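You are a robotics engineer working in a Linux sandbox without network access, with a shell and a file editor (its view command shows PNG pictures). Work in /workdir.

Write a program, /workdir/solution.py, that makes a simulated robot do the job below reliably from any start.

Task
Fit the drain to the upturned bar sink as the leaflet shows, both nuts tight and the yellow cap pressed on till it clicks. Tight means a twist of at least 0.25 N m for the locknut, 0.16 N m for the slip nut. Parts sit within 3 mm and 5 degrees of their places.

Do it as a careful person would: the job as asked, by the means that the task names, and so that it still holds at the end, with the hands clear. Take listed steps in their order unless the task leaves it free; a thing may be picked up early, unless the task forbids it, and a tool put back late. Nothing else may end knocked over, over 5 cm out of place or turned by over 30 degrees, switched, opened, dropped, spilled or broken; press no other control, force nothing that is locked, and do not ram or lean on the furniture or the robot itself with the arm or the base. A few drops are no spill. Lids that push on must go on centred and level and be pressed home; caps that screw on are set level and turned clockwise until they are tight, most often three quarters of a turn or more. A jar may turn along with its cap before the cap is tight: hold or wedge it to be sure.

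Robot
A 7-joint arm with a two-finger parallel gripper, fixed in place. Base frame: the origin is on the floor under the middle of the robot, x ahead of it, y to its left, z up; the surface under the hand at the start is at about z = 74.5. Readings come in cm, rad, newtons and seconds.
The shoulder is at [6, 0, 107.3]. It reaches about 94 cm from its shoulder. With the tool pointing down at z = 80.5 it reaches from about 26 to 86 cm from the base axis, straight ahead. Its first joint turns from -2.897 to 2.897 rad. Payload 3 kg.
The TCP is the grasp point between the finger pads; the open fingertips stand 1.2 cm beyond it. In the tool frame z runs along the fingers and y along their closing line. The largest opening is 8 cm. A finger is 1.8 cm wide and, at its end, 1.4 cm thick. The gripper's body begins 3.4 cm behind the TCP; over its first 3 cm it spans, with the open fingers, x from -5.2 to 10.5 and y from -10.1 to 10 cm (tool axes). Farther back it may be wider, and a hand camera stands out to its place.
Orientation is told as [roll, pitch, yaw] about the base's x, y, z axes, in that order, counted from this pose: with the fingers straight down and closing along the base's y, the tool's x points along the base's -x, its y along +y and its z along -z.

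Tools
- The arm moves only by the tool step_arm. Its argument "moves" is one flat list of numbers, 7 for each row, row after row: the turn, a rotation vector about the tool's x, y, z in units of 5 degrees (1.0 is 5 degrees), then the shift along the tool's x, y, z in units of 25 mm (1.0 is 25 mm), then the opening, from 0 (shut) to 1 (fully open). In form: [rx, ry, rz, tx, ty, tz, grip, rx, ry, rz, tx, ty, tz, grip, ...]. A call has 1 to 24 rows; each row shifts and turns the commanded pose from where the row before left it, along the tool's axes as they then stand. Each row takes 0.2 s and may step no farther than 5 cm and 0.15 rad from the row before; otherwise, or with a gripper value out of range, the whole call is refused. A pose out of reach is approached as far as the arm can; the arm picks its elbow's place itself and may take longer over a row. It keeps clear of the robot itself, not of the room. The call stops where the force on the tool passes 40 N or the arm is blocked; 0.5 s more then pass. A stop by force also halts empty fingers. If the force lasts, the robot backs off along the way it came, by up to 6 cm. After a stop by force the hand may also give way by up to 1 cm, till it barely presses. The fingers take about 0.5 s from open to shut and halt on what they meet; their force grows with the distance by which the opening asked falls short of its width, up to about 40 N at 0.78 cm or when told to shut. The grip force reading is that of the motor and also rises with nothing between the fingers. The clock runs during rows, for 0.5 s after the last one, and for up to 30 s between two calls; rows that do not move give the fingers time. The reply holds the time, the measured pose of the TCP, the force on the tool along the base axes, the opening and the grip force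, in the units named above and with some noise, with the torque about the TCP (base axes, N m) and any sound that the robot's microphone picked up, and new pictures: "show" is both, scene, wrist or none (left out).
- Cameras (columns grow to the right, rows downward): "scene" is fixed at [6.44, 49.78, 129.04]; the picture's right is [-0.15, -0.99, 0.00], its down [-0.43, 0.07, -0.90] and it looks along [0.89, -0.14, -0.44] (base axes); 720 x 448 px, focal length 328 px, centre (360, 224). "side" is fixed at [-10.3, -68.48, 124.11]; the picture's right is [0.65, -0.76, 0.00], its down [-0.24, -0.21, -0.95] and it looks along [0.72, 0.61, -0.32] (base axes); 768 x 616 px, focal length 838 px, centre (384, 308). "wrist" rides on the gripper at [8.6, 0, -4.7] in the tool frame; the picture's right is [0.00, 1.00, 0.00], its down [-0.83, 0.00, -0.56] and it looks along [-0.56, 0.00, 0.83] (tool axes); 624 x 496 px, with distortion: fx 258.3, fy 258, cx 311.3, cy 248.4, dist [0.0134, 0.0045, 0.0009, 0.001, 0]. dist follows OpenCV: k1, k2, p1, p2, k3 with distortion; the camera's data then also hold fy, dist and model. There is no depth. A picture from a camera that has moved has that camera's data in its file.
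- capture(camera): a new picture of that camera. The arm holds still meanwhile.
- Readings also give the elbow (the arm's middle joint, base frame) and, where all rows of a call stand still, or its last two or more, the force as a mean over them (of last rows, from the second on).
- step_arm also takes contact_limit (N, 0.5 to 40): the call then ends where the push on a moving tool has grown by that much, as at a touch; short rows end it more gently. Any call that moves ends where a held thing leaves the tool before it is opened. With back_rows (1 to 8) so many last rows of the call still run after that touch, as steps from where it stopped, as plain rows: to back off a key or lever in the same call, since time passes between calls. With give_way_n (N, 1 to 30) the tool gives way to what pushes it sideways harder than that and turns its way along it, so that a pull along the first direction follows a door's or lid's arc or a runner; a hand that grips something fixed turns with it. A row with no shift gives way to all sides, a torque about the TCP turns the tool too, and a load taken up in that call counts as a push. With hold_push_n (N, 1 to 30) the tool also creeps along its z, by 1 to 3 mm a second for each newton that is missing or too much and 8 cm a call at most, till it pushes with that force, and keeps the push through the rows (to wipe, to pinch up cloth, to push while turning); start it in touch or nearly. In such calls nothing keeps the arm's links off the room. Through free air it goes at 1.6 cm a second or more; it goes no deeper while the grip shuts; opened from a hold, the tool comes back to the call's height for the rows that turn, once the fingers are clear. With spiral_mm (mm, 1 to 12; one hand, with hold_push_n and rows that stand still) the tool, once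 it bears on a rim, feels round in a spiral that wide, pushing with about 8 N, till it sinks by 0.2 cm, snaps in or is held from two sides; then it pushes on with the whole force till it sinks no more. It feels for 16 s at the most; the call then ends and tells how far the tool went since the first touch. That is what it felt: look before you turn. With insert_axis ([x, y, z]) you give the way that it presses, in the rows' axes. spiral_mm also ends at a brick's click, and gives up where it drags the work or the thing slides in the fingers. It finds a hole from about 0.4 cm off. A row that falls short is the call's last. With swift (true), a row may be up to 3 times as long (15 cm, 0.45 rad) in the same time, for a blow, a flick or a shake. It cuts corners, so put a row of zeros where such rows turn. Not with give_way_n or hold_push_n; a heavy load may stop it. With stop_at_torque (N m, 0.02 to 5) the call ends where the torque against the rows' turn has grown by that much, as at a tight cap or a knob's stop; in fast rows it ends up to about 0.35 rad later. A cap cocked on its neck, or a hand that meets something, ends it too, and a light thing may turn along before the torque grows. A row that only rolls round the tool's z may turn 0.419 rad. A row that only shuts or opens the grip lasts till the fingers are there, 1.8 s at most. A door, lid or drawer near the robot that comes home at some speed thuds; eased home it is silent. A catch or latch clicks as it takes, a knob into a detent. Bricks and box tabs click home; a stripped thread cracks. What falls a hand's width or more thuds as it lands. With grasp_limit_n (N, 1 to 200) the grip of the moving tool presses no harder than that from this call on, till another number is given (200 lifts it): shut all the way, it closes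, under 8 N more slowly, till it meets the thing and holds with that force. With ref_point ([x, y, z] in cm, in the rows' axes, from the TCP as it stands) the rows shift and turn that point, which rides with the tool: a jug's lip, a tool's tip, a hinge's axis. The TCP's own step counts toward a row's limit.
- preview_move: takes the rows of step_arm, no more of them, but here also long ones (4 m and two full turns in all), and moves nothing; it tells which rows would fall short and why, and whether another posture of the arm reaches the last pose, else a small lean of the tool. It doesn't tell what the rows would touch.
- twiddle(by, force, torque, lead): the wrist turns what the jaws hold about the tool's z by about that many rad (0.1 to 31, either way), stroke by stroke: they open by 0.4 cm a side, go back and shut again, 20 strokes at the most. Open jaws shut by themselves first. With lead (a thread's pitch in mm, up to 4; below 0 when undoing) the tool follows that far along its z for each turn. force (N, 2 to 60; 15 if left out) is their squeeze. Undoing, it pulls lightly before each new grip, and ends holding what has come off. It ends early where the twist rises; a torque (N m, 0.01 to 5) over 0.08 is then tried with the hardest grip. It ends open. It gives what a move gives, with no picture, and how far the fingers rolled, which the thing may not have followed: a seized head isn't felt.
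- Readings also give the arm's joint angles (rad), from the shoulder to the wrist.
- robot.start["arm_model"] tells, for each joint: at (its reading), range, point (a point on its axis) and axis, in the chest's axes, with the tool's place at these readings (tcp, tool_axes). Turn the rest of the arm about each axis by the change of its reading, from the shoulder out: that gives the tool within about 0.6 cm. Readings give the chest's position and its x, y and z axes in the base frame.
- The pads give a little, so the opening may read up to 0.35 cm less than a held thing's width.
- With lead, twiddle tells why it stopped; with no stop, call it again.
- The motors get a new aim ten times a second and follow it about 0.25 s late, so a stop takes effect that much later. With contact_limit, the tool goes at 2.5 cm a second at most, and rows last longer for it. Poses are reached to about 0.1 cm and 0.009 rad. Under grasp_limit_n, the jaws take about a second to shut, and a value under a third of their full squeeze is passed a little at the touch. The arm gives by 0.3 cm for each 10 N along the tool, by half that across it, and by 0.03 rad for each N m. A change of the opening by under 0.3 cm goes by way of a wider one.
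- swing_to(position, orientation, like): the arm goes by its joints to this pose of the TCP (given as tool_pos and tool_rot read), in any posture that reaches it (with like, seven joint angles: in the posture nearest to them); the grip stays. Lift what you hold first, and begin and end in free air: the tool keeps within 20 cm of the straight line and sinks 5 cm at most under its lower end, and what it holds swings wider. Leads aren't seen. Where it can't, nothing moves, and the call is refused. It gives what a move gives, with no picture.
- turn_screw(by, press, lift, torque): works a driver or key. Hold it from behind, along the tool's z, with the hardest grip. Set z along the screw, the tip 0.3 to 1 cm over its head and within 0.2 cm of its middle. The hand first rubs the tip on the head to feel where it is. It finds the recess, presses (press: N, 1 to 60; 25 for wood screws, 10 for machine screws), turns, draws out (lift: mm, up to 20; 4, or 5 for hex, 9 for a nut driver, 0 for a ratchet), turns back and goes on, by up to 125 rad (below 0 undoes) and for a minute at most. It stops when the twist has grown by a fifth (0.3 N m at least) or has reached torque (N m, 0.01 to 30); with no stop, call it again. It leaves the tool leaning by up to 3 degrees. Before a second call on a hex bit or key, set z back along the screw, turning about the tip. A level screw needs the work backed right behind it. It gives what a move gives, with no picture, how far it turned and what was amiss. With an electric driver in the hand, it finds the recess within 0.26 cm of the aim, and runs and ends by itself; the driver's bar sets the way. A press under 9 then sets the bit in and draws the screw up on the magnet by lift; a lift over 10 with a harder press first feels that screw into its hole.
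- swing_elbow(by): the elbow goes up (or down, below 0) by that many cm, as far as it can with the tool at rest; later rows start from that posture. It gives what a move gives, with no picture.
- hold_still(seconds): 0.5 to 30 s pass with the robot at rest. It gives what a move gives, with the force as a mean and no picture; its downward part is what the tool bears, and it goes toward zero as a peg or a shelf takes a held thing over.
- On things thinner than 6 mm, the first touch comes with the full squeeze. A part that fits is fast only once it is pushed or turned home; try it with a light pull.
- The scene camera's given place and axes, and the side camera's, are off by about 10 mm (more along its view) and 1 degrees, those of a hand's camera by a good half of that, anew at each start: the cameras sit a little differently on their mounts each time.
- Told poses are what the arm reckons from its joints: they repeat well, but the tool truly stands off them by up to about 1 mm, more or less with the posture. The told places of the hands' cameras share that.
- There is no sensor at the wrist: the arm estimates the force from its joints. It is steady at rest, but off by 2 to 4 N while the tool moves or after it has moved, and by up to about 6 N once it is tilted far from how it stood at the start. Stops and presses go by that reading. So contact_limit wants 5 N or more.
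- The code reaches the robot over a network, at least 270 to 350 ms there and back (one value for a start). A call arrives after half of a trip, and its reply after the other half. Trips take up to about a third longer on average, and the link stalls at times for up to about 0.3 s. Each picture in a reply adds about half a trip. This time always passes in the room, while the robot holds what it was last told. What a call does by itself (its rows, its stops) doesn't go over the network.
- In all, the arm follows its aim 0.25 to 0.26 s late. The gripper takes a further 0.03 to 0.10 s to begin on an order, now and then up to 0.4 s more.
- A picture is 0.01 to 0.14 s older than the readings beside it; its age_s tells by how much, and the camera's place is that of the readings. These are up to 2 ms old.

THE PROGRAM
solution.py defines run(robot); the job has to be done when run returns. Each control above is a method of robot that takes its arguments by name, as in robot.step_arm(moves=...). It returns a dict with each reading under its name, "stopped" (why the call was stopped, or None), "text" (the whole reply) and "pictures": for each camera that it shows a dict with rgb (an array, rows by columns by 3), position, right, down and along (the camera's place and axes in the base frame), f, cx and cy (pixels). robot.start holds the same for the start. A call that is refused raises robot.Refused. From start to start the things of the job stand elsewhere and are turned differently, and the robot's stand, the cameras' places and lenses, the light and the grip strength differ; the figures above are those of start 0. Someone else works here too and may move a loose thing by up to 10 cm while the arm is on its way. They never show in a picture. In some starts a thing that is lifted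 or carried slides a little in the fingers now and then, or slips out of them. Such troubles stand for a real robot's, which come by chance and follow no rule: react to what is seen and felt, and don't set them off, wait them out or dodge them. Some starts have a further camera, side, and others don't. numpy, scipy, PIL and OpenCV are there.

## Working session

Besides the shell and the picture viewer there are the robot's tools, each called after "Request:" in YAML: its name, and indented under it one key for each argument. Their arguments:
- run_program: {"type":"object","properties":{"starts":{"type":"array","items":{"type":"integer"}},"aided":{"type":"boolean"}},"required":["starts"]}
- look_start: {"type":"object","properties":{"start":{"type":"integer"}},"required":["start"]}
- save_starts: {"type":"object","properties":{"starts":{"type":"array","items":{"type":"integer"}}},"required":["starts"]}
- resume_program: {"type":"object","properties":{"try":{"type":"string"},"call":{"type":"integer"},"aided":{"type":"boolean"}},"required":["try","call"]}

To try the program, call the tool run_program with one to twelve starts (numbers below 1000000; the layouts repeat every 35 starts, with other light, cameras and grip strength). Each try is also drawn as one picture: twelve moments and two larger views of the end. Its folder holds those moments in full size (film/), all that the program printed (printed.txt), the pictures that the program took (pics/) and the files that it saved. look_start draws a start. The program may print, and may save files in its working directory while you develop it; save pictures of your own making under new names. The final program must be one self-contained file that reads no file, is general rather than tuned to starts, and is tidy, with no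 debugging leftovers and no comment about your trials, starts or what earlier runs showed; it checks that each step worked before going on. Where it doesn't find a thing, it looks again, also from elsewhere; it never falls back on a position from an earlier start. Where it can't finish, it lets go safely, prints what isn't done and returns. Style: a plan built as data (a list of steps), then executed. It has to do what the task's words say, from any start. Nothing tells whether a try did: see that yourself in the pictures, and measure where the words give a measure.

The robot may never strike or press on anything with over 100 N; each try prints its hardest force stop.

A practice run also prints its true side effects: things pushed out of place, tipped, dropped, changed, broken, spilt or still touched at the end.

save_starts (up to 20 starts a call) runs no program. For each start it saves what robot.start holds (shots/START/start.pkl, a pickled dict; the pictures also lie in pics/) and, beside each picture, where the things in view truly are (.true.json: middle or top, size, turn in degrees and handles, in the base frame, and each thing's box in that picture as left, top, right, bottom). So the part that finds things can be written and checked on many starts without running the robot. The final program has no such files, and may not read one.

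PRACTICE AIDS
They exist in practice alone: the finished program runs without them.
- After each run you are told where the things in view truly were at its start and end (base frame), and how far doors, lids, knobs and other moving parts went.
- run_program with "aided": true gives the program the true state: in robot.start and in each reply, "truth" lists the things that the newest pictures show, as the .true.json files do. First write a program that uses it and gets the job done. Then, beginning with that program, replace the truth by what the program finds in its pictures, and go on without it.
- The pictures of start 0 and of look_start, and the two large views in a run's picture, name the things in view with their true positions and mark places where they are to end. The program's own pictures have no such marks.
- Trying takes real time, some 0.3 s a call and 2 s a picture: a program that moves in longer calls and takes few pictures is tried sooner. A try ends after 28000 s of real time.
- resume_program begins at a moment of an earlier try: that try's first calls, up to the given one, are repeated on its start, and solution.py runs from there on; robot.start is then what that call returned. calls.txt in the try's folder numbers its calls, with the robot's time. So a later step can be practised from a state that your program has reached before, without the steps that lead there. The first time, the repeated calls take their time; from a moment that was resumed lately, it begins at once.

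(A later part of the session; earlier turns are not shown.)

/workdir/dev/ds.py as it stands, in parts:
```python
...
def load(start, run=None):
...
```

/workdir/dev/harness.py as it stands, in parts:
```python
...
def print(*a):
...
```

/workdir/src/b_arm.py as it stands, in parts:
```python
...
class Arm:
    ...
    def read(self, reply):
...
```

```bash
cd /workdir; ls runs/041_start68 runs/041_start68/film | head -60; W=200 dev/sec 041_start68 "put the slip nut on" "zzzz" all | head -150
```

```text
runs/041_start68:
calls.txt
film
film.png
joints.pkl
log.pkl
out.txt
pics
printed.txt
solution.py
states.pkl

runs/041_start68/film:
00_0s.png
01_27s.png
02_104s.png
03_130s.png
04_163s.png
05_237s.png
06_296s.png
07_450s.png
08_568s.png
09_702s.png
10_968s.png
11_1051s.png
[367] ## Done: put the slip nut on
[370]   . [54.88, 49.79, 92.86] F [0.6, 0.1, -0.1] Tz -0.02 w 6.59
[372]   . [49.15, 52.95, 90.34] F [0.4, -1.1, 1.5] Tz -0.19 w 6.59
[374]   . [49.18, 52.83, 90.41] F [-0.8, -0.6, -0.1] Tz -0.01 w 4.7
[376]   . [48.61, 52.64, 90.34] F [2.5, -0.2, 1.8] Tz 0.34 w 6.62
[378]   . [49.16, 52.84, 90.45] F [-0.9, -0.9, 1.4] Tz -0.36 w 4.74
[380]   . [48.63, 52.63, 90.39] F [1.2, -1.0, 1.8] Tz 0.24 w 6.66
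[382]   . [49.14, 52.82, 90.42] F [1.8, 2.3, 0.7] Tz 0.16 w 4.77
[384]   . [48.58, 52.61, 90.42] F [2.1, -0.2, -0.6] Tz 0.38 w 6.59
[386]   . [49.11, 52.84, 90.42] F [-0.5, -0.4, 1.0] Tz -0.01 w 4.77
[388]   . [48.67, 52.56, 90.33] F [1.6, -1.4, 1.4] Tz 0.31 w 6.59
[390]   . [49.11, 52.86, 90.45] F [-0.1, 1.7, 0.9] Tz 0.1 w 4.74
[392]   . [48.64, 52.7, 90.38] F [1.5, -1.0, 0.7] Tz 0.33 w 6.62
[394]   . [49.13, 52.8, 90.34] F [0.2, -0.8, 1.0] Tz -0.09 w 4.7
[396]   . [48.63, 52.65, 90.3] F [1.8, -1.4, 1.6] Tz 0.23 w 6.62
[398]   . [49.17, 52.8, 90.57] F [0.6, 1.4, 2.0] Tz 0.07 w 4.74
[400]   . [48.6, 52.6, 90.49] F [-0.5, -1.2, -0.6] Tz 0.22 w 6.55
[402]   . [49.11, 52.84, 90.34] F [0.1, -0.5, 0.2] Tz -0.1 w 4.77
[404]   . [48.67, 52.57, 90.37] F [1.6, -1.2, 2.1] Tz 0.35 w 6.59
[406]   . [49.08, 52.85, 90.43] F [0.0, -1.4, 1.5] Tz -0.05 w 4.77
[408]   . [48.69, 52.62, 90.34] F [1.6, -1.9, -0.7] Tz 0.22 w 6.55
[410]   . [49.16, 52.84, 90.43] F [-1.0, -1.2, 1.7] Tz -0.2 w 4.74
[412]   . [48.59, 52.6, 90.36] F [0.6, 0.4, 2.8] Tz 0.05 w 6.62
[414]   . [49.07, 52.87, 90.52] F [0.0, -1.6, 0.1] Tz -0.05 w 4.74
[416]   . [48.57, 52.68, 90.43] F [2.6, -0.6, 0.4] Tz 0.23 w 6.62
[418]   . [49.26, 52.75, 90.32] F [0.1, 0.2, 1.8] Tz 0.08 w 4.74
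[420]   . [48.56, 52.6, 90.43] F [0.4, -0.1, 1.3] Tz 0.08 w 6.55
[422]   . [49.14, 52.84, 90.37] F [1.3, -0.5, 0.9] Tz 0.03 w 4.77
[423]   . [48.01, 52.79, 90.11] F [-4.2, 0.7, 1.1] Tz 0.19 w 4.77 row 11: the force on the tool passed its limit at 40 N (the readings are from after the stop); the 
[423] ## Setback (tighten the slip nut): the arm was stopped: row 11: the force on the tool passed its limit at 40 N (the readings are from after the stop); 
[428]   . [48.08, 47.41, 91.83] F [0.5, 0.1, 2.3] Tz 0.16 w 7.99
[430]   . [54.78, 49.49, 93.09] F [0.1, -2.1, 2.1] Tz -0.06 w 6.59
[431]   . [51.87, 51.23, 91.69] F [0.3, -1.2, 1.9] Tz -0.15 w 6.59 TOUCH
[431] ## Setback (tighten the slip nut): the fingers met something beside the slip nut
[434]   . [53.55, 50.31, 92.41] F [-0.1, 1.9, 1.8] Tz 0.16 w 7.99
[436]   . [54.9, 49.73, 92.87] F [-0.8, -0.4, 0.4] Tz -0.23 w 6.59
[437]   . [51.88, 51.35, 91.58] F [2.1, -2.2, 2.5] Tz -0.05 w 6.59 TOUCH
[437] ## Setback (tighten the slip nut): the fingers met something beside the slip nut
[440]   . [53.52, 50.49, 92.21] F [-2.0, -0.7, 1.0] Tz -0.12 w 7.99
[442]   . [54.91, 49.69, 92.82] F [0.4, -1.5, 1.1] Tz -0.12 w 6.59
[443]   . [51.92, 51.35, 91.55] F [1.8, -2.4, 3.2] Tz -0.18 w 6.59 TOUCH
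[443] ## Setback (tighten the slip nut): the fingers met something beside the slip nut
[446]   . [53.48, 50.44, 92.25] F [-0.5, 0.0, -0.3] Tz 0.02 w 7.99
[448]   . [54.91, 49.7, 92.73] F [0.0, 0.4, 0.6] Tz 0.04 w 6.59
[449]   . [51.96, 51.4, 91.56] F [2.1, -1.9, 1.2] Tz -0.02 w 6.59 TOUCH
[449] ## Setback (tighten the slip nut): the fingers met something beside the slip nut
[449] ABORT
[449] END sim 1050 s, cpu 130 s, pics 86
```

```bash
cd /workdir; python3 - <<'E'
import pickle, numpy as np
np.set_printoptions(precision=2, suppress=True, linewidth=200)
J=pickle.load(open('runs/041_start68/joints.pkl','rb'))
for c,q,p,r in J:
    if 395<=c<=432: print(c,q,p,r)
E
```

```text
395 [0.09 0.68 0.79 1.96 2.46 0.43 0.  ] [48.63, 52.64, 90.3] [-0.005, 1.216, -1.869]
396 [0.09 0.68 0.79 1.96 2.46 0.43 0.01] [48.63, 52.65, 90.3] [-0.003, 1.218, -1.868]
397 [0.19 1.01 0.62 1.36 0.64 1.38 0.99] [49.12, 52.77, 90.57] [0.016, 1.22, -0.597]
398 [0.19 1.01 0.62 1.36 0.64 1.38 0.99] [49.17, 52.8, 90.57] [0.012, 1.22, -0.599]
399 [ 0.03  0.72  0.86  1.96  2.48  0.41 -0.07] [48.61, 52.61, 90.5] [0.009, 1.227, -1.857]
400 [ 0.03  0.72  0.86  1.96  2.48  0.41 -0.07] [48.6, 52.6, 90.49] [0.011, 1.225, -1.853]
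401 [0.17 1.04 0.67 1.35 0.58 1.37 1.02] [49.09, 52.86, 90.29] [-0.014, 1.222, -0.62]
402 [0.16 1.04 0.67 1.35 0.58 1.37 1.02] [49.11, 52.84, 90.34] [-0.014, 1.22, -0.618]
403 [-0.03  0.78  0.92  1.94  2.51  0.37 -0.16] [48.66, 52.68, 90.27] [0.004, 1.225, -1.868]
404 [-0.03  0.77  0.92  1.94  2.51  0.37 -0.16] [48.67, 52.57, 90.37] [0.005, 1.225, -1.866]
405 [0.13 1.07 0.72 1.35 0.54 1.36 1.04] [49.07, 52.89, 90.39] [-0.01, 1.227, -0.612]
406 [0.13 1.07 0.72 1.35 0.54 1.36 1.04] [49.08, 52.85, 90.43] [-0.01, 1.225, -0.611]
407 [-0.08  0.84  0.98  1.92  2.54  0.33 -0.25] [48.69, 52.73, 90.34] [0.0, 1.223, -1.869]
408 [-0.08  0.83  0.98  1.93  2.53  0.33 -0.24] [48.69, 52.62, 90.34] [0.002, 1.223, -1.868]
409 [0.08 1.1  0.8  1.37 0.47 1.33 1.07] [49.18, 52.82, 90.44] [0.005, 1.222, -0.604]
410 [0.08 1.1  0.8  1.37 0.47 1.33 1.07] [49.16, 52.84, 90.43] [0.004, 1.222, -0.604]
411 [-0.14  0.93  1.06  1.9   2.58  0.28 -0.39] [48.6, 52.71, 90.36] [0.002, 1.225, -1.861]
412 [-0.15  0.93  1.06  1.9   2.58  0.28 -0.39] [48.59, 52.6, 90.36] [0.003, 1.223, -1.859]
413 [0.13 1.06 0.72 1.36 0.55 1.35 1.04] [49.05, 52.91, 90.48] [-0.009, 1.222, -0.618]
414 [0.13 1.05 0.72 1.36 0.55 1.35 1.04] [49.07, 52.87, 90.52] [-0.003, 1.222, -0.614]
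415 [-0.07  0.82  0.98  1.93  2.52  0.34 -0.23] [48.57, 52.68, 90.43] [0.002, 1.225, -1.864]
416 [-0.07  0.82  0.97  1.93  2.53  0.34 -0.23] [48.57, 52.68, 90.43] [0.002, 1.225, -1.864]
417 [0.11 1.09 0.76 1.35 0.49 1.35 1.06] [49.22, 52.78, 90.32] [-0.017, 1.222, -0.618]
418 [0.11 1.09 0.76 1.35 0.49 1.35 1.06] [49.26, 52.75, 90.32] [-0.014, 1.222, -0.618]
419 [-0.1   0.86  1.01  1.92  2.55  0.31 -0.29] [48.56, 52.56, 90.26] [-0.002, 1.222, -1.868]
420 [-0.1   0.86  1.01  1.92  2.55  0.31 -0.29] [48.56, 52.6, 90.43] [0.0, 1.222, -1.868]
421 [0.08 1.11 0.81 1.36 0.46 1.33 1.08] [49.15, 52.82, 90.37] [0.002, 1.225, -0.602]
422 [0.08 1.1  0.81 1.37 0.46 1.32 1.08] [49.14, 52.84, 90.37] [0.002, 1.225, -0.609]
423 [-0.28  1.28  1.36  1.91  1.59 -0.07  0.21] [48.01, 52.79, 90.11] [-0.018, 1.213, -1.607]
424 [-0.28  1.28  1.36  1.91  1.62 -0.07  0.17] [48.0, 52.79, 90.11] [-0.014, 1.213, -1.605]
425 [-0.34  1.26  1.37  1.96  1.59 -0.06  0.21] [48.02, 51.12, 90.58] [-0.016, 1.215, -1.609]
426 [-0.4   1.23  1.38  2.03  1.56 -0.04  0.26] [47.98, 49.26, 91.35] [-0.017, 1.217, -1.611]
427 [-0.46  1.19  1.4   2.09  1.54 -0.03  0.29] [48.05, 47.28, 91.97] [-0.002, 1.213, -1.599]
428 [-0.45  1.2   1.39  2.08  1.54 -0.04  0.28] [48.08, 47.41, 91.83] [0.009, 1.208, -1.59]
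429 [0.12 1.26 0.83 0.96 0.32 1.67 1.15] [54.82, 49.49, 93.18] [0.019, 1.239, -0.484]
430 [0.12 1.26 0.83 0.96 0.32 1.67 1.15] [54.78, 49.49, 93.09] [0.017, 1.236, -0.484]
431 [0.09 1.23 0.87 1.11 0.3  1.55 1.14] [51.87, 51.23, 91.69] [0.007, 1.228, -0.491]
432 [0.09 1.23 0.87 1.11 0.3  1.55 1.14] [51.88, 51.23, 91.69] [0.009, 1.228, -0.491]
```

```bash
cd /workdir; python3 - <<'E'
import pickle, numpy as np, glob, re
np.set_printoptions(precision=2, suppress=True, linewidth=200)
for d in sorted(glob.glob('runs/04[01]_start*')):
    try: J=pickle.load(open(d+'/joints.pkl','rb'))
    except Exception as e: continue
    txt=open(d+'/out.txt').read()
    m=re.search(r'\[(\d+)\] ## Done: put the slip nut on',txt); n=re.search(r'\[(\d+)\] ## Done: tighten the slip nut',txt)
    if not m: continue
    a=int(m.group(1)); b=int(n.group(1)) if n else a+60
    K=[(c,q,p,r) for c,q,p,r in J if a<c<=b and abs(r[1]-1.22)<0.05 or a<c<=b and abs(abs(r[1])-1.22)<0.05]
    Q=np.array([k[1] for k in K])
    print(d, len(K), 'q2 first/last', Q[0,2], Q[-1,2], 'range', Q[:,2].min(), Q[:,2].max(), 'q5 min', Q[:,5].min(), 'q4', Q[:,4].min(), Q[:,4].max(), 'q3', Q[:,3].min(), Q[:,3].max())
    allq=np.array([k[1] for k in J]); print('    all q2', allq[:,2].min(), allq[:,2].max())
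E
python3 - <<'E'
import pickle, numpy as np
np.set_printoptions(precision=2, suppress=True, linewidth=200)
J=pickle.load(open('/workdir/runs/041_start61/joints.pkl','rb'))
for c,q,p,r in J:
    if 345<=c<=380: print(c,q,p,r)
E
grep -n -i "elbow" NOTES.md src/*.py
```

```text
runs/040_start43 114 q2 first/last 0.11 1.145 range 0.11 1.48 q5 min -0.576 q4 0.26 2.477 q3 1.009 1.962
    all q2 -0.661 1.48
runs/040_start50 111 q2 first/last -0.401 -0.234 range -0.403 -0.15 q5 min 0.801 q4 1.166 2.506 q3 1.354 2.293
    all q2 -1.187 0.543
runs/040_start52 132 q2 first/last -0.354 -0.023 range -0.358 0.091 q5 min 0.75 q4 1.073 2.508 q3 1.372 2.3
    all q2 -1.098 0.422
runs/040_start54 112 q2 first/last 0.333 0.674 range 0.332 1.0 q5 min 0.333 q4 0.464 2.539 q3 0.927 2.054
    all q2 -0.508 1.0
runs/040_start56 113 q2 first/last -0.866 -1.018 range -1.018 -0.817 q5 min 0.979 q4 1.363 2.557 q3 1.573 2.489
    all q2 -2.615 0.209
runs/040_start57 117 q2 first/last 0.23 1.189 range 0.216 1.297 q5 min 0.021 q4 0.466 2.546 q3 0.932 2.152
    all q2 -0.461 1.297
runs/040_start58 109 q2 first/last -0.061 0.101 range -0.061 0.243 q5 min 0.721 q4 0.974 2.503 q3 1.379 2.279
    all q2 -0.806 2.234
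runs/040_start59 120 q2 first/last 0.234 1.426 range 0.232 1.524 q5 min -0.581 q4 0.185 2.47 q3 0.995 2.185
    all q2 -0.202 1.524
runs/041_start61 153 q2 first/last -0.422 0.021 range -0.429 0.152 q5 min 0.738 q4 1.037 2.51 q3 1.346 2.417
    all q2 -0.56 0.665
runs/041_start62 109 q2 first/last -0.386 -0.265 range -0.387 -0.14 q5 min 0.845 q4 1.079 2.517 q3 1.6 2.464
    all q2 -1.316 0.735
runs/041_start63 124 q2 first/last 0.482 1.038 range 0.48 1.393 q5 min -0.035 q4 0.429 2.616 q3 1.398 2.236
    all q2 -1.073 1.827
runs/041_start64 111 q2 first/last 0.03 0.108 range 0.028 0.272 q5 min 0.775 q4 0.895 2.512 q3 1.581 2.417
    all q2 -0.525 0.428
runs/041_start66 143 q2 first/last -0.34 0.031 range -0.34 0.183 q5 min 0.798 q4 1.026 2.515 q3 1.585 2.447
    all q2 -0.911 0.431
runs/041_start67 113 q2 first/last -0.086 0.106 range -0.086 0.209 q5 min 0.803 q4 0.942 2.517 q3 1.625 2.484
    all q2 -1.152 0.4
runs/041_start68 59 q2 first/last 0.346 1.395 range 0.346 1.395 q5 min -0.073 q4 0.457 2.581 q3 0.908 2.089
    all q2 -0.204 1.395
runs/041_start69 155 q2 first/last -2.012 -1.848 range -2.306 -1.611 q5 min -0.572 q4 -0.237 2.621 q3 1.689 2.686
    all q2 -2.485 0.387
345 [ 0.04  0.51 -0.19  2.04  1.58  1.25  0.64] [66.78, 7.53, 90.39] [-0.002, 1.22, -1.897]
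346 [ 0.07  0.48 -0.21  2.1   1.69  1.19  0.62] [66.79, 7.7, 90.39] [0.005, 1.227, -1.99]
347 [ 0.09  0.44 -0.19  2.15  1.81  1.11  0.6 ] [66.75, 7.71, 90.35] [0.004, 1.223, -2.105]
348 [ 0.1   0.41 -0.18  2.19  1.91  1.04  0.57] [66.71, 7.73, 90.34] [0.002, 1.222, -2.201]
349 [ 0.12  0.39 -0.16  2.23  2.05  0.97  0.53] [66.66, 7.75, 90.36] [0.004, 1.22, -2.311]
350 [ 0.14  0.37 -0.15  2.25  2.18  0.9   0.49] [66.62, 7.78, 90.36] [0.0, 1.218, -2.412]
351 [ 0.16  0.35 -0.14  2.27  2.35  0.85  0.42] [66.58, 7.84, 90.35] [0.003, 1.224, -2.526]
352 [ 0.18  0.34 -0.13  2.28  2.48  0.79  0.37] [66.55, 7.88, 90.34] [-0.005, 1.216, -2.627]
353 [ 0.18  0.34 -0.13  2.28  2.48  0.79  0.37] [66.55, 7.88, 90.35] [-0.005, 1.216, -2.627]
354 [-0.03  0.73 -0.18  1.63  1.15  1.64  0.67] [67.18, 7.72, 90.76] [0.026, 1.221, -1.339]
355 [-0.03  0.73 -0.18  1.63  1.15  1.65  0.67] [67.15, 7.71, 90.77] [0.03, 1.22, -1.334]
356 [-0.02  0.68 -0.18  1.74  1.23  1.56  0.67] [67.08, 7.7, 90.75] [0.025, 1.225, -1.456]
357 [-0.02  0.63 -0.18  1.81  1.3   1.49  0.67] [67.03, 7.69, 90.74] [0.019, 1.225, -1.555]
358 [ 0.02  0.59 -0.2   1.9   1.4   1.41  0.67] [66.99, 7.67, 90.74] [0.011, 1.225, -1.676]
359 [ 0.03  0.55 -0.2   1.97  1.48  1.33  0.67] [66.94, 7.67, 90.72] [-0.009, 1.225, -1.798]
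360 [ 0.04  0.51 -0.19  2.04  1.57  1.26  0.65] [66.88, 7.66, 90.65] [-0.002, 1.223, -1.89]
361 [ 0.04  0.47 -0.18  2.1   1.68  1.18  0.62] [66.79, 7.63, 90.43] [0.008, 1.227, -1.995]
362 [ 0.06  0.44 -0.16  2.15  1.78  1.1   0.6 ] [66.76, 7.64, 90.39] [0.001, 1.218, -2.097]
363 [ 0.07  0.41 -0.15  2.19  1.92  1.03  0.56] [66.69, 7.68, 90.36] [0.004, 1.223, -2.209]
364 [ 0.09  0.39 -0.13  2.22  2.03  0.96  0.53] [66.64, 7.7, 90.35] [0.005, 1.222, -2.3]
365 [ 0.11  0.37 -0.12  2.25  2.18  0.9   0.48] [66.59, 7.73, 90.33] [0.007, 1.222, -2.41]
366 [ 0.13  0.35 -0.11  2.27  2.33  0.84  0.42] [66.54, 7.78, 90.32] [0.002, 1.218, -2.522]
367 [ 0.15  0.34 -0.1   2.28  2.5   0.79  0.36] [66.53, 7.83, 90.32] [0.0, 1.22, -2.628]
368 [ 0.15  0.34 -0.1   2.28  2.5   0.79  0.35] [66.52, 7.83, 90.32] [0.002, 1.22, -2.627]
369 [ 0.12  0.38 -0.11  2.26  2.3   0.84  0.44] [66.52, 7.52, 89.2] [-0.009, 1.197, -2.513]
370 [ 0.12  0.38 -0.11  2.26  2.3   0.84  0.43] [66.5, 7.51, 89.21] [-0.009, 1.199, -2.513]
371 [ 0.1   0.33 -0.12  2.31  2.28  0.85  0.44] [65.08, 6.42, 89.92] [-0.01, 1.199, -2.515]
372 [ 0.09  0.28 -0.13  2.37  2.25  0.87  0.44] [63.55, 5.28, 90.6] [-0.01, 1.199, -2.515]
373 [ 0.07  0.23 -0.14  2.42  2.22  0.88  0.45] [62.05, 4.12, 91.42] [-0.01, 1.199, -2.515]
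374 [ 0.07  0.23 -0.14  2.42  2.22  0.88  0.45] [62.06, 4.12, 91.41] [-0.01, 1.199, -2.515]
375 [-0.14  0.85 -0.18  1.36  1.04  1.85  0.72] [69.13, 1.35, 92.83] [0.009, 1.223, -1.253]
376 [-0.14  0.85 -0.18  1.36  1.04  1.84  0.72] [69.11, 1.35, 92.76] [0.002, 1.222, -1.26]
377 [-0.03  0.79 -0.18  1.53  1.09  1.73  0.67] [67.15, 7.64, 90.33] [0.002, 1.222, -1.262]
378 [-0.03  0.79 -0.18  1.53  1.09  1.73  0.67] [67.15, 7.62, 90.34] [0.002, 1.222, -1.262]
379 [-0.03  0.73 -0.18  1.64  1.16  1.64  0.68] [67.02, 7.66, 90.4] [0.0, 1.222, -1.368]
380 [-0.03  0.73 -0.18  1.64  1.16  1.64  0.68] [67.07, 7.61, 90.39] [-0.002, 1.222, -1.375]
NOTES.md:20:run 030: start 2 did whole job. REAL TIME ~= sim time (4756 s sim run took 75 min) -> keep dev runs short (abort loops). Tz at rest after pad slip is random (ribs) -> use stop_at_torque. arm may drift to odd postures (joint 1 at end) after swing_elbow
src/b_arm.py:35:        """Joint angles, elbow up, that reach the goal with a margin to the limits; or None."""
```

```bash
cd /workdir; grep -n -A60 "Done: put the slip nut on" runs/041_start61/out.txt | cut -c1-260 | tail -45; sed -n '364,372p' runs/041_start61/calls.txt | cut -c1-400; cat runs/041_start61/printed.txt | cut -c1-400
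```

```text
156-[316]   . step_ [66.64, 7.79, 90.11] F [2.0, 0.7, -0.8] Tz -0.01 w 6.63
157-[318]   . step_ [67.01, 7.63, 90.72] F [1.9, 0.7, -2.6] Tz 0.14 w 4.76
158-[320]   . step_ [66.57, 7.78, 90.64] F [1.4, -0.3, -1.5] Tz -0.11 w 6.55
159-[322]   . step_ [67.04, 7.54, 90.14] F [2.4, 0.7, -2.7] Tz 0.09 w 4.76
160-[324]   . step_ [66.5, 7.77, 90.08] F [2.4, 0.8, -1.1] Tz 0.01 w 6.55
161-[337] twists mean 0.02 [0.19, 0.06, 0.06, -0.22, 0.15, 0.07, -0.07, -0.12, 0.09, -0.18, 0.11, 0.11] grip 0.1
162-[338]   . step_ [66.59, 7.84, 90.36] F [1.9, -1.8, -0.9] Tz 0.13 w 6.55
163-[340]   . step_ [67.05, 7.5, 90.41] F [4.7, -0.7, -2.6] Tz 0.16 w 4.72
164-[352] twists mean 0.00 [0.06, 0.06, 0.22, 0.01, 0.11, -0.12, 0.1, 0.07, 0.03, -0.15, -0.14, -0.2] grip 27.1
165-[353]   . step_ [66.55, 7.88, 90.35] F [0.4, -0.9, -2.1] Tz -0.08 w 6.63
166-[355]   . step_ [67.15, 7.71, 90.77] F [-1.7, 1.7, -3.2] Tz 0.08 w 4.72
167-[367] twists mean 0.14 [0.3, 0.2, 0.01, -0.04, 0.07, 0.03, 0.29, 0.1, 0.21, 0.13, 0.1, 0.26] grip 27.2
168-[368]   . step_ [66.52, 7.83, 90.32] F [1.5, -0.1, -1.0] Tz -0.09 w 6.59
169-[369]   . step_ [66.52, 7.52, 89.2] F [1.5, -0.6, -0.7] Tz -0.09 w 6.59 stopped in row 3: the force on the tool passed its limit at 40 N (the readings are from after the stop); the c
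170-[369] ## Setback (tighten the slip nut): the arm was stopped: stopped in row 3: the force on the tool passed its limit at 40 N (the readings are from after the stop); the commanded pose is now the measured one
171-[374]   . step_ [62.06, 4.12, 91.41] F [1.0, -0.3, -0.3] Tz -0.1 w 8.0
172-[376]   . step_ [69.11, 1.35, 92.76] F [2.1, 1.6, -2.9] Tz 0.35 w 6.59
173-[378]   . step_ [67.15, 7.62, 90.34] F [2.8, -1.0, -5.0] Tz 0.45 w 6.59
174-[380]   . step_ [67.07, 7.61, 90.39] F [2.1, 2.0, -3.6] Tz 0.07 w 4.72
175-[382]   . step_ [66.51, 7.81, 90.16] F [2.3, -0.3, -1.5] Tz -0.1 w 6.59
176-[384]   . step_ [67.05, 7.57, 90.71] F [2.2, 0.8, -3.7] Tz 0.21 w 4.76
177-[386]   . step_ [66.47, 7.78, 90.63] F [1.3, -1.5, -1.2] Tz -0.06 w 6.63
178-[388]   . step_ [67.11, 7.59, 90.13] F [0.4, 0.2, -3.4] Tz 0.08 w 4.76
179-[390]   . step_ [66.5, 7.8, 90.07] F [1.0, 0.2, -1.1] Tz -0.05 w 6.55
180-[392]   . step_ [67.1, 7.6, 90.69] F [1.7, 1.1, -2.3] Tz 0.24 w 4.76
181-[394]   . step_ [66.57, 7.82, 90.41] F [0.5, 0.0, -0.7] Tz -0.11 w 6.67
182-[396]   . step_ [67.08, 7.58, 90.44] F [3.5, -0.5, -3.0] Tz 0.23 w 4.72
183-[398]   . step_ [66.65, 7.84, 90.35] F [1.2, -0.3, -0.4] Tz -0.22 w 6.67
184-[400]   . step_ [67.0, 7.48, 90.44] F [3.4, -1.4, -3.4] Tz 0.18 w 4.72
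185-[402]   . step_ [66.54, 7.91, 90.4] F [1.1, 0.1, -1.0] Tz -0.12 w 6.55
186-[404]   . step_ [66.92, 7.53, 90.41] F [-3.7, 0.0, -0.8] Tz 0.19 w 4.72
187-[406]   . step_ [66.81, 7.89, 90.36] F [1.7, -0.2, -1.2] Tz -0.08 w 6.55
188-[408]   . step_ [66.93, 7.55, 90.41] F [1.7, -0.1, -2.6] Tz 0.18 w 4.72
189-[410]   . step_ [66.45, 7.85, 90.4] F [1.2, -1.7, -0.5] Tz 0.08 w 6.63
190-[412]   . step_ [67.05, 7.55, 90.41] F [-1.3, 1.3, -2.5] Tz 0.16 w 4.72
191-[414]   . step_ [66.61, 7.86, 90.38] F [2.4, -1.3, 0.0] Tz 0.0 w 6.63
192-[427] twists mean -0.00 [-0.07, 0.22, 0.22, -0.18, 0.02, 0.23, 0.08, 0.06, -0.05, -0.12, -0.25, -0.2] grip 0.0
193-[428]   . step_ [66.57, 7.84, 90.39] F [0.4, 1.3, -1.2] Tz -0.16 w 6.63
194-[430]   . step_ [67.04, 7.63, 90.42] F [1.6, -0.3, -1.2] Tz 0.21 w 4.72
195-[434] twists mean 0.61 [0.69, 0.55, 0.34, 0.85] grip 27.0
196-[435]   . step_ [66.89, 7.68, 90.4] F [1.0, 0.1, -4.0] Tz -0.22 w 6.59
197-[437]   . step_ [65.41, 0.88, 92.77] F [2.9, 2.2, -1.4] Tz 0.09 w 8.0
198-[439] sink q 0.94 [67.05, 7.95, 85.97] [67.0, 7.9]
199-[442] sink q 0.95 [66.94, 7.94, 85.84] [67.0, 7.9]
200-[442] inspect slip nut q 0.66 [67.04, 7.95, 89.72] tilt 1.4 ERR [0.04, 0.05, -0.18] truetilt 0
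364 867.3 s step_arm
365 868.4 s step_arm
366 869.4 s step_arm
367 870.5 s step_arm
368 872.8 s step_arm
369 874.1 s step_arm
370 875.7 s step_arm
371 877.2 s step_arm
372 878.5 s step_arm
Setback (tighten the slip nut): the arm was stopped: stopped in row 3: the force on the tool passed its limit at 40 N (the readings are from after the stop); the commanded pose is now the measured one
```

```bash
cd /workdir; grep -h "passed its limit" runs/03[4-9]_start*/out.txt runs/04*_start*/out.txt | grep "##" | cut -c1-110; grep -l "passed its limit" runs/03[4-9]_start*/out.txt runs/04*_start*/out.txt
```

```text
[69] ## Setback (put the rubber gasket on): the arm was stopped: stopped in row 1: the force on the tool passe
[45] ## Setback (put the rubber gasket on): the arm was stopped: stopped in row 1: the force on the tool passe
[369] ## Setback (tighten the slip nut): the arm was stopped: stopped in row 3: the force on the tool passed i
[423] ## Setback (tighten the slip nut): the arm was stopped: stopped in row 11: the force on the tool passed 
runs/035_start71/out.txt
runs/040_start50/out.txt
runs/041_start61/out.txt
runs/041_start68/out.txt
```

View /workdir/runs/041_start60/film.png

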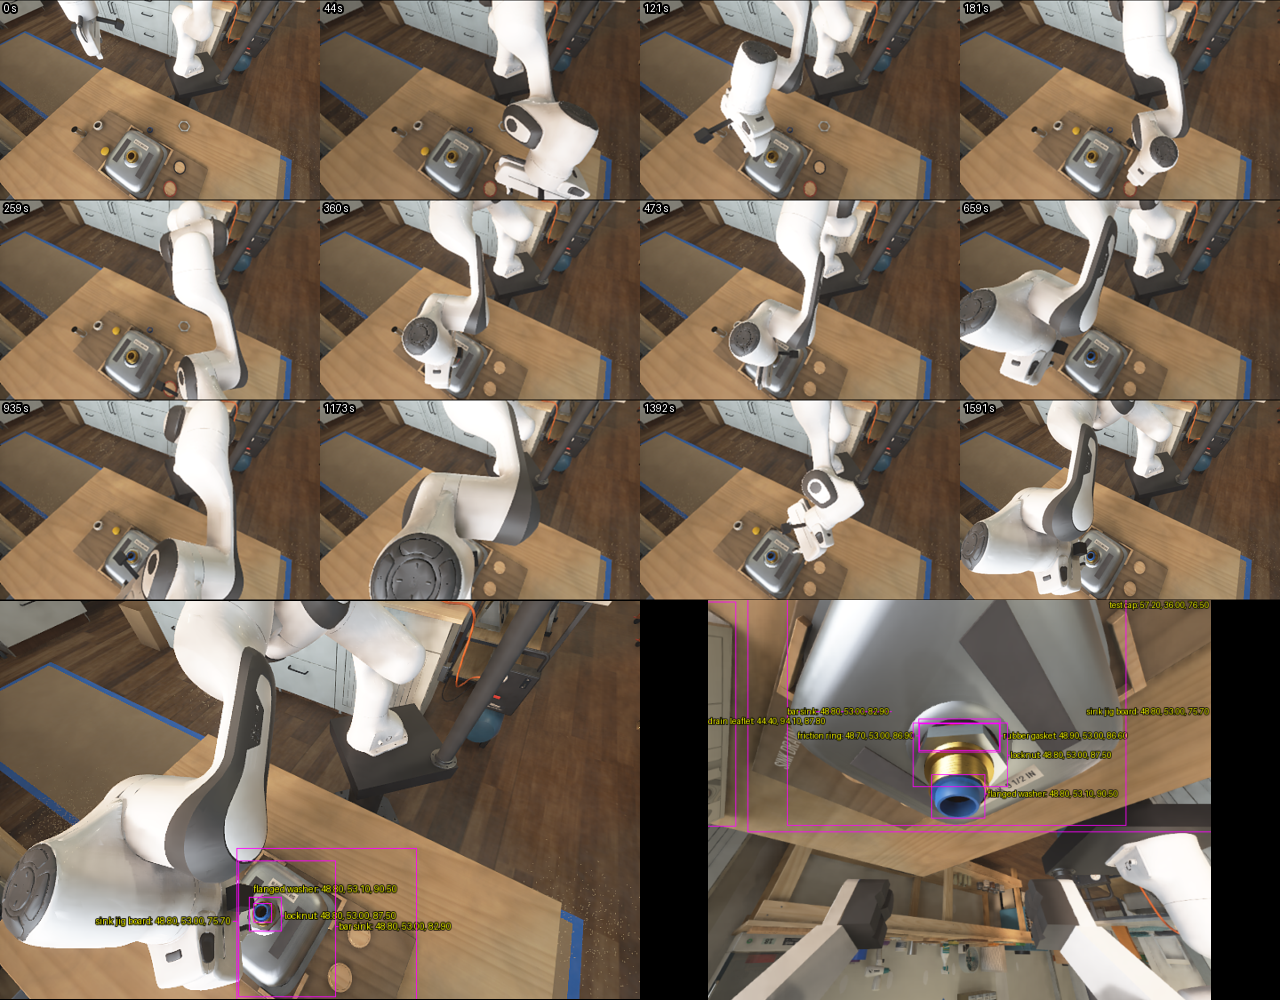

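```bash
cd /workdir; W=200 dev/sec 041_start60 "put the flanged washer on" "zzzz" all | head -70; grep -h -B3 "slipped out" runs/03[0-9]_start*/out.txt runs/04*_start*/out.txt | grep "## Setback" | cut -c1-100; grep -c "left the tool" runs/03[0-9]_start*/out.txt runs/04*_start*/out.txt | grep -v ":0"
```

```text
[247] ## Done: put the flanged washer on
[251] inspect tailpiece q 0.70 [75.57, 32.52, 78.77] tilt 0.0 ERR [-0.03, 0.02, 0.07] truetilt 0
[251] take tailpiece [75.57, 32.52, 81.32] slant 0 shallow False open 5.3 tooltilt 0
[253]   . [75.61, 32.55, 86.32] F [-1.5, 1.2, 0.4] Tz -0.02 w 5.38
[259] recheck q 0.61 [75.55, 32.54, 81.32]
[261]   . [75.6, 32.58, 81.27] F [0.6, -1.1, 1.5] Tz 0.05 w 3.15
[264]   . [69.28, 39.97, 96.04] F [-1.7, 3.3, 1.3] Tz 0.13 w 0.0 row 7: the held thing left the tool; 
[264] ## Setback (stand the tailpiece on): the part slipped out of the fingers
[265]   . [69.58, 39.68, 96.05] F [0.9, -0.2, 0.9] Tz -0.1 w 0.0 heard: thud
[266]   . [69.57, 39.68, 96.05] F [0.9, -0.3, 1.6] Tz -0.07 w 7.98
[268] inspect tailpiece q 0.20 NONE [70.21, 40.55, 79.7] tilt 171.8 ERR [-42.39, 23.65, 78.0] truetilt 92
[272] cands tailpiece | 0.62/45 [62.02, 50.91, 87.91] tilt 100.9 ERR [-50.58, 34.01, 86.21] truetilt 92 | 0.53/21 [55.74, 50.58, 88.32] tilt 85.4 ERR [-56.86, 33.68, 86.62] truetilt 92
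[274] inspect tailpiece q 0.39 NONE [62.94, 51.79, 86.62] tilt 104.4 ERR [-49.66, 34.89, 84.92] truetilt 92
[280] inspect tailpiece q 0.43 NONE [55.68, 51.53, 88.59] tilt 68.6 ERR [-56.92, 34.63, 86.89] truetilt 92
[292] cands tailpiece | 0.61/43 [44.77, 82.87, 76.33] tilt 90.3 ERR [-67.83, 65.97, 74.63] truetilt 92
[298] inspect tailpiece q 0.48 NONE [44.94, 83.15, 75.46] tilt 84.4 ERR [-67.66, 66.25, 73.76] truetilt 92
[321] cands tailpiece | 0.47/58 [50.86, 76.89, 75.51] tilt 93.4 ERR [-61.74, 59.99, 73.81] truetilt 92 | 0.46/9 [48.1, 52.69, 92.15] tilt 6.2 ERR [-64.5, 35.79, 90.45] truetilt 92
[327] inspect tailpiece q 0.58 NONE [50.62, 77.29, 75.19] tilt 95.6 ERR [-61.98, 60.39, 73.49] truetilt 92
[333] inspect tailpiece q 0.41 [50.01, 54.55, 93.49] tilt 25.9 ERR [-62.59, 37.65, 91.79] truetilt 92
[333] take tailpiece [50.74, 55.4, 95.78] slant 12 shallow False open 5.3 tooltilt 14
[336]   . [51.7, 56.2, 100.65] F [1.3, 0.4, 0.2] Tz 0.03 w 5.38
[337] ## Setback (stand the tailpiece on): the tailpiece is no longer where it was seen
[339]   . [51.7, 56.2, 100.65] F [1.8, 0.3, 0.3] Tz 0.01 w 7.98
[346] inspect tailpiece q 0.53 [49.64, 54.6, 92.97] tilt 31.2 ERR [-62.96, 37.7, 91.27] truetilt 92
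[346] take tailpiece [50.55, 55.56, 95.15] slant 24 shallow False open 5.3 tooltilt 16
[348]   . [50.47, 56.94, 99.89] F [2.1, 0.9, 1.4] Tz -0.1 w 5.38
[349] ## Setback (stand the tailpiece on): the tailpiece is no longer where it was seen
[351]   . [50.47, 56.94, 99.89] F [2.4, 0.7, 1.4] Tz -0.09 w 7.98
[362] inspect tailpiece q 0.47 NONE [50.44, 54.39, 92.18] tilt 31.1 ERR [-62.16, 37.49, 90.48] truetilt 92
[366] cands tailpiece | 0.58/61 [46.68, 50.62, 86.97] tilt 92.2 ERR [-65.92, 33.72, 85.27] truetilt 92 | 0.51/44 [52.39, 49.23, 88.87] tilt 78.1 ERR [-60.21, 32.33, 87.17] truetilt 92
[372] inspect tailpiece q 0.52 NONE [46.01, 51.06, 86.46] tilt 84.0 ERR [-66.59, 34.16, 84.76] truetilt 92
[378] inspect tailpiece q 0.41 NONE [52.49, 49.14, 87.28] tilt 112.7 ERR [-60.11, 32.24, 85.58] truetilt 92
[384] inspect tailpiece q 0.40 NONE [37.43, 67.75, 80.99] tilt 20.5 ERR [-75.17, 50.85, 79.29] truetilt 92
[396] cands tailpiece | 0.61/42 [44.7, 82.82, 76.31] tilt 90.5 ERR [-67.9, 65.92, 74.61] truetilt 92
[400] inspect tailpiece q 0.48 NONE [44.66, 82.88, 74.8] tilt 86.0 ERR [-67.94, 65.98, 73.1] truetilt 92
[421]   LINKGAP 18.2 [2.86, -1.28, -1.55, 1.82, -1.78, 1.86, -0.99]
[421]   . [57.23, 38.7, 96.77] F [3.1, 1.2, 0.7] Tz -0.12 w 7.98 out of reach, approached as far as the arm can: row 8 (row 8: joint 1 at its end (1 is at the shoulder); short
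[426] cands tailpiece | 0.47/11 [47.75, 53.21, 91.04] tilt 12.6 ERR [-64.85, 36.31, 89.34] truetilt 92 | 0.47/10 [49.04, 53.03, 90.77] tilt 177.5 ERR [-63.56, 36.13, 89.07] truetilt 92
[437] inspect tailpiece q 0.52 NONE [48.4, 52.89, 93.45] tilt 21.2 ERR [-64.2, 35.99, 91.75] truetilt 92
[448] inspect tailpiece q 0.46 NONE [48.52, 53.07, 85.89] tilt 179.3 ERR [-64.08, 36.17, 84.19] truetilt 92
[459] inspect tailpiece q 0.46 [48.69, 53.13, 95.56] tilt 177.7 ERR [-63.91, 36.23, 93.86] truetilt 92
[459] take tailpiece [48.72, 53.23, 93.01] slant 132 shallow False open 5.3 tooltilt 49
[461]   . [51.89, 51.2, 96.36] F [0.3, -1.8, -0.2] Tz -0.14 w 5.38
[462] ## Setback (stand the tailpiece on): the tailpiece is no longer where it was seen
[465]   . [53.07, 50.35, 97.66] F [0.6, -1.1, -1.1] Tz 0.02 w 7.98
[474] inspect tailpiece q 0.47 [49.04, 54.26, 86.63] tilt 166.0 ERR [-63.56, 37.36, 84.93] truetilt 92
[474] ## Setback (stand the tailpiece on): the tailpiece lies where the hand cannot take it
[476]   . [49.61, 55.15, 106.79] F [1.4, 0.0, 0.9] Tz -0.06 w 7.98
[487] inspect tailpiece q 0.44 NONE [48.36, 54.06, 86.47] tilt 46.9 ERR [-64.24, 37.16, 84.77] truetilt 92
[491] cands tailpiece | 0.60/68 [46.66, 50.61, 86.8] tilt 92.5 ERR [-65.94, 33.71, 85.1] truetilt 92 | 0.55/62 [52.43, 49.3, 88.98] tilt 79.8 ERR [-60.17, 32.4, 87.28] truetilt 92
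[497] inspect tailpiece q 0.55 NONE [46.03, 51.1, 86.52] tilt 89.3 ERR [-66.57, 34.2, 84.82] truetilt 92
[501] inspect tailpiece q 0.46 [52.44, 48.82, 87.76] tilt 89.9 ERR [-60.16, 31.92, 86.06] truetilt 92
[501] take tailpiece [54.64, 50.55, 88.5] slant 72 shallow False open 4.3 tooltilt 24
[503]   . [56.67, 50.68, 93.07] F [0.9, -1.1, 1.2] Tz -0.07 w 4.37
[504] ## Setback (stand the tailpiece on): the tailpiece is no longer where it was seen
[506]   . [56.66, 50.68, 93.07] F [0.6, -1.0, 1.2] Tz -0.06 w 7.98
[510] inspect tailpiece q 0.48 NONE [52.32, 47.93, 86.65] tilt 100.2 ERR [-60.28, 31.03, 84.95] truetilt 92
[514] cands tailpiece | 0.58/59 [40.92, 48.17, 88.02] tilt 90.4 ERR [-71.68, 31.27, 86.32] truetilt 92 | 0.52/51 [52.56, 33.8, 78.3] tilt 91.2 ERR [-60.04, 16.9, 76.6] truetilt 92
[520] inspect tailpiece q 0.44 [41.71, 48.36, 87.5] tilt 91.0 ERR [-70.89, 31.46, 85.8] truetilt 92
[520] take tailpiece [39.82, 46.65, 87.46] slant -24 shallow False open 5.3 tooltilt 68
[522]   . [36.09, 43.94, 89.35] F [1.2, 1.0, 0.6] Tz 0.04 w 5.38
[523] ## Setback (stand the tailpiece on): the tailpiece is no longer where it was seen
[525]   . [36.09, 43.94, 89.36] F [1.3, 1.1, 0.7] Tz 0.03 w 7.98
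[529] inspect tailpiece q 0.43 NONE [41.06, 48.24, 87.38] tilt 105.8 ERR [-71.54, 31.34, 85.68] truetilt 92
[533] cands tailpiece | 0.60/80 [29.64, 56.64, 78.75] tilt 96.8 ERR [-82.96, 39.74, 77.05] truetilt 92 | 0.59/62 [46.56, 50.52, 87.13] tilt 89.8 ERR [-66.04, 33.62, 85.43] truetilt 92
[535] inspect tailpiece q 0.44 NONE [28.13, 56.89, 77.88] tilt 95.4 ERR [-84.47, 39.99, 76.18] truetilt 92
[541] inspect tailpiece q 0.52 NONE [46.05, 51.04, 86.39] tilt 84.1 ERR [-66.55, 34.14, 84.69] truetilt 92
[547] inspect tailpiece q 0.39 NONE [30.62, 59.91, 81.17] tilt 13.5 ERR [-81.98, 43.01, 79.47] truetilt 92
[559] cands tailpiece | 0.62/46 [44.74, 82.78, 76.34] tilt 90.7 ERR [-67.86, 65.88, 74.64] truetilt 92
[563] inspect tailpiece q 0.48 NONE [44.7, 82.97, 74.52] tilt 85.7 ERR [-67.9, 66.07, 72.82] truetilt 92
[160] ## Setback (put the locknut on): the part slipped out of the fingers
[237] ## Setback (put the flanged washer on): the part slipped out of the fingers
[259] ## Setback (put the flanged washer on): the part slipped out of the fingers
[143] ## Setback (put the locknut on): the part slipped out of the fingers
[47] ## Setback (put the rubber gasket on): the part slipped out of the fingers
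[69] ## Setback (put the rubber gasket on): the part slipped out of the fingers
[150] ## Setback (put the locknut on): the part slipped out of the fingers
[46] ## Setback (put the rubber gasket on): the part slipped out of the fingers
[71] ## Setback (put the rubber gasket on): the part slipped out of the fingers
[264] ## Setback (stand the tailpiece on): the part slipped out of the fingers
[144] ## Setback (put the locknut on): the part slipped out of the fingers
[307] ## Setback (stand the tailpiece on): the part slipped out of the fingers
runs/032_start4/out.txt:3
runs/033_start41/out.txt:1
runs/033_start47/out.txt:1
runs/035_start75/out.txt:1
runs/040_start50/out.txt:1
runs/040_start52/out.txt:1
runs/040_start59/out.txt:1
runs/041_start60/out.txt:1
runs/041_start68/out.txt:2
```

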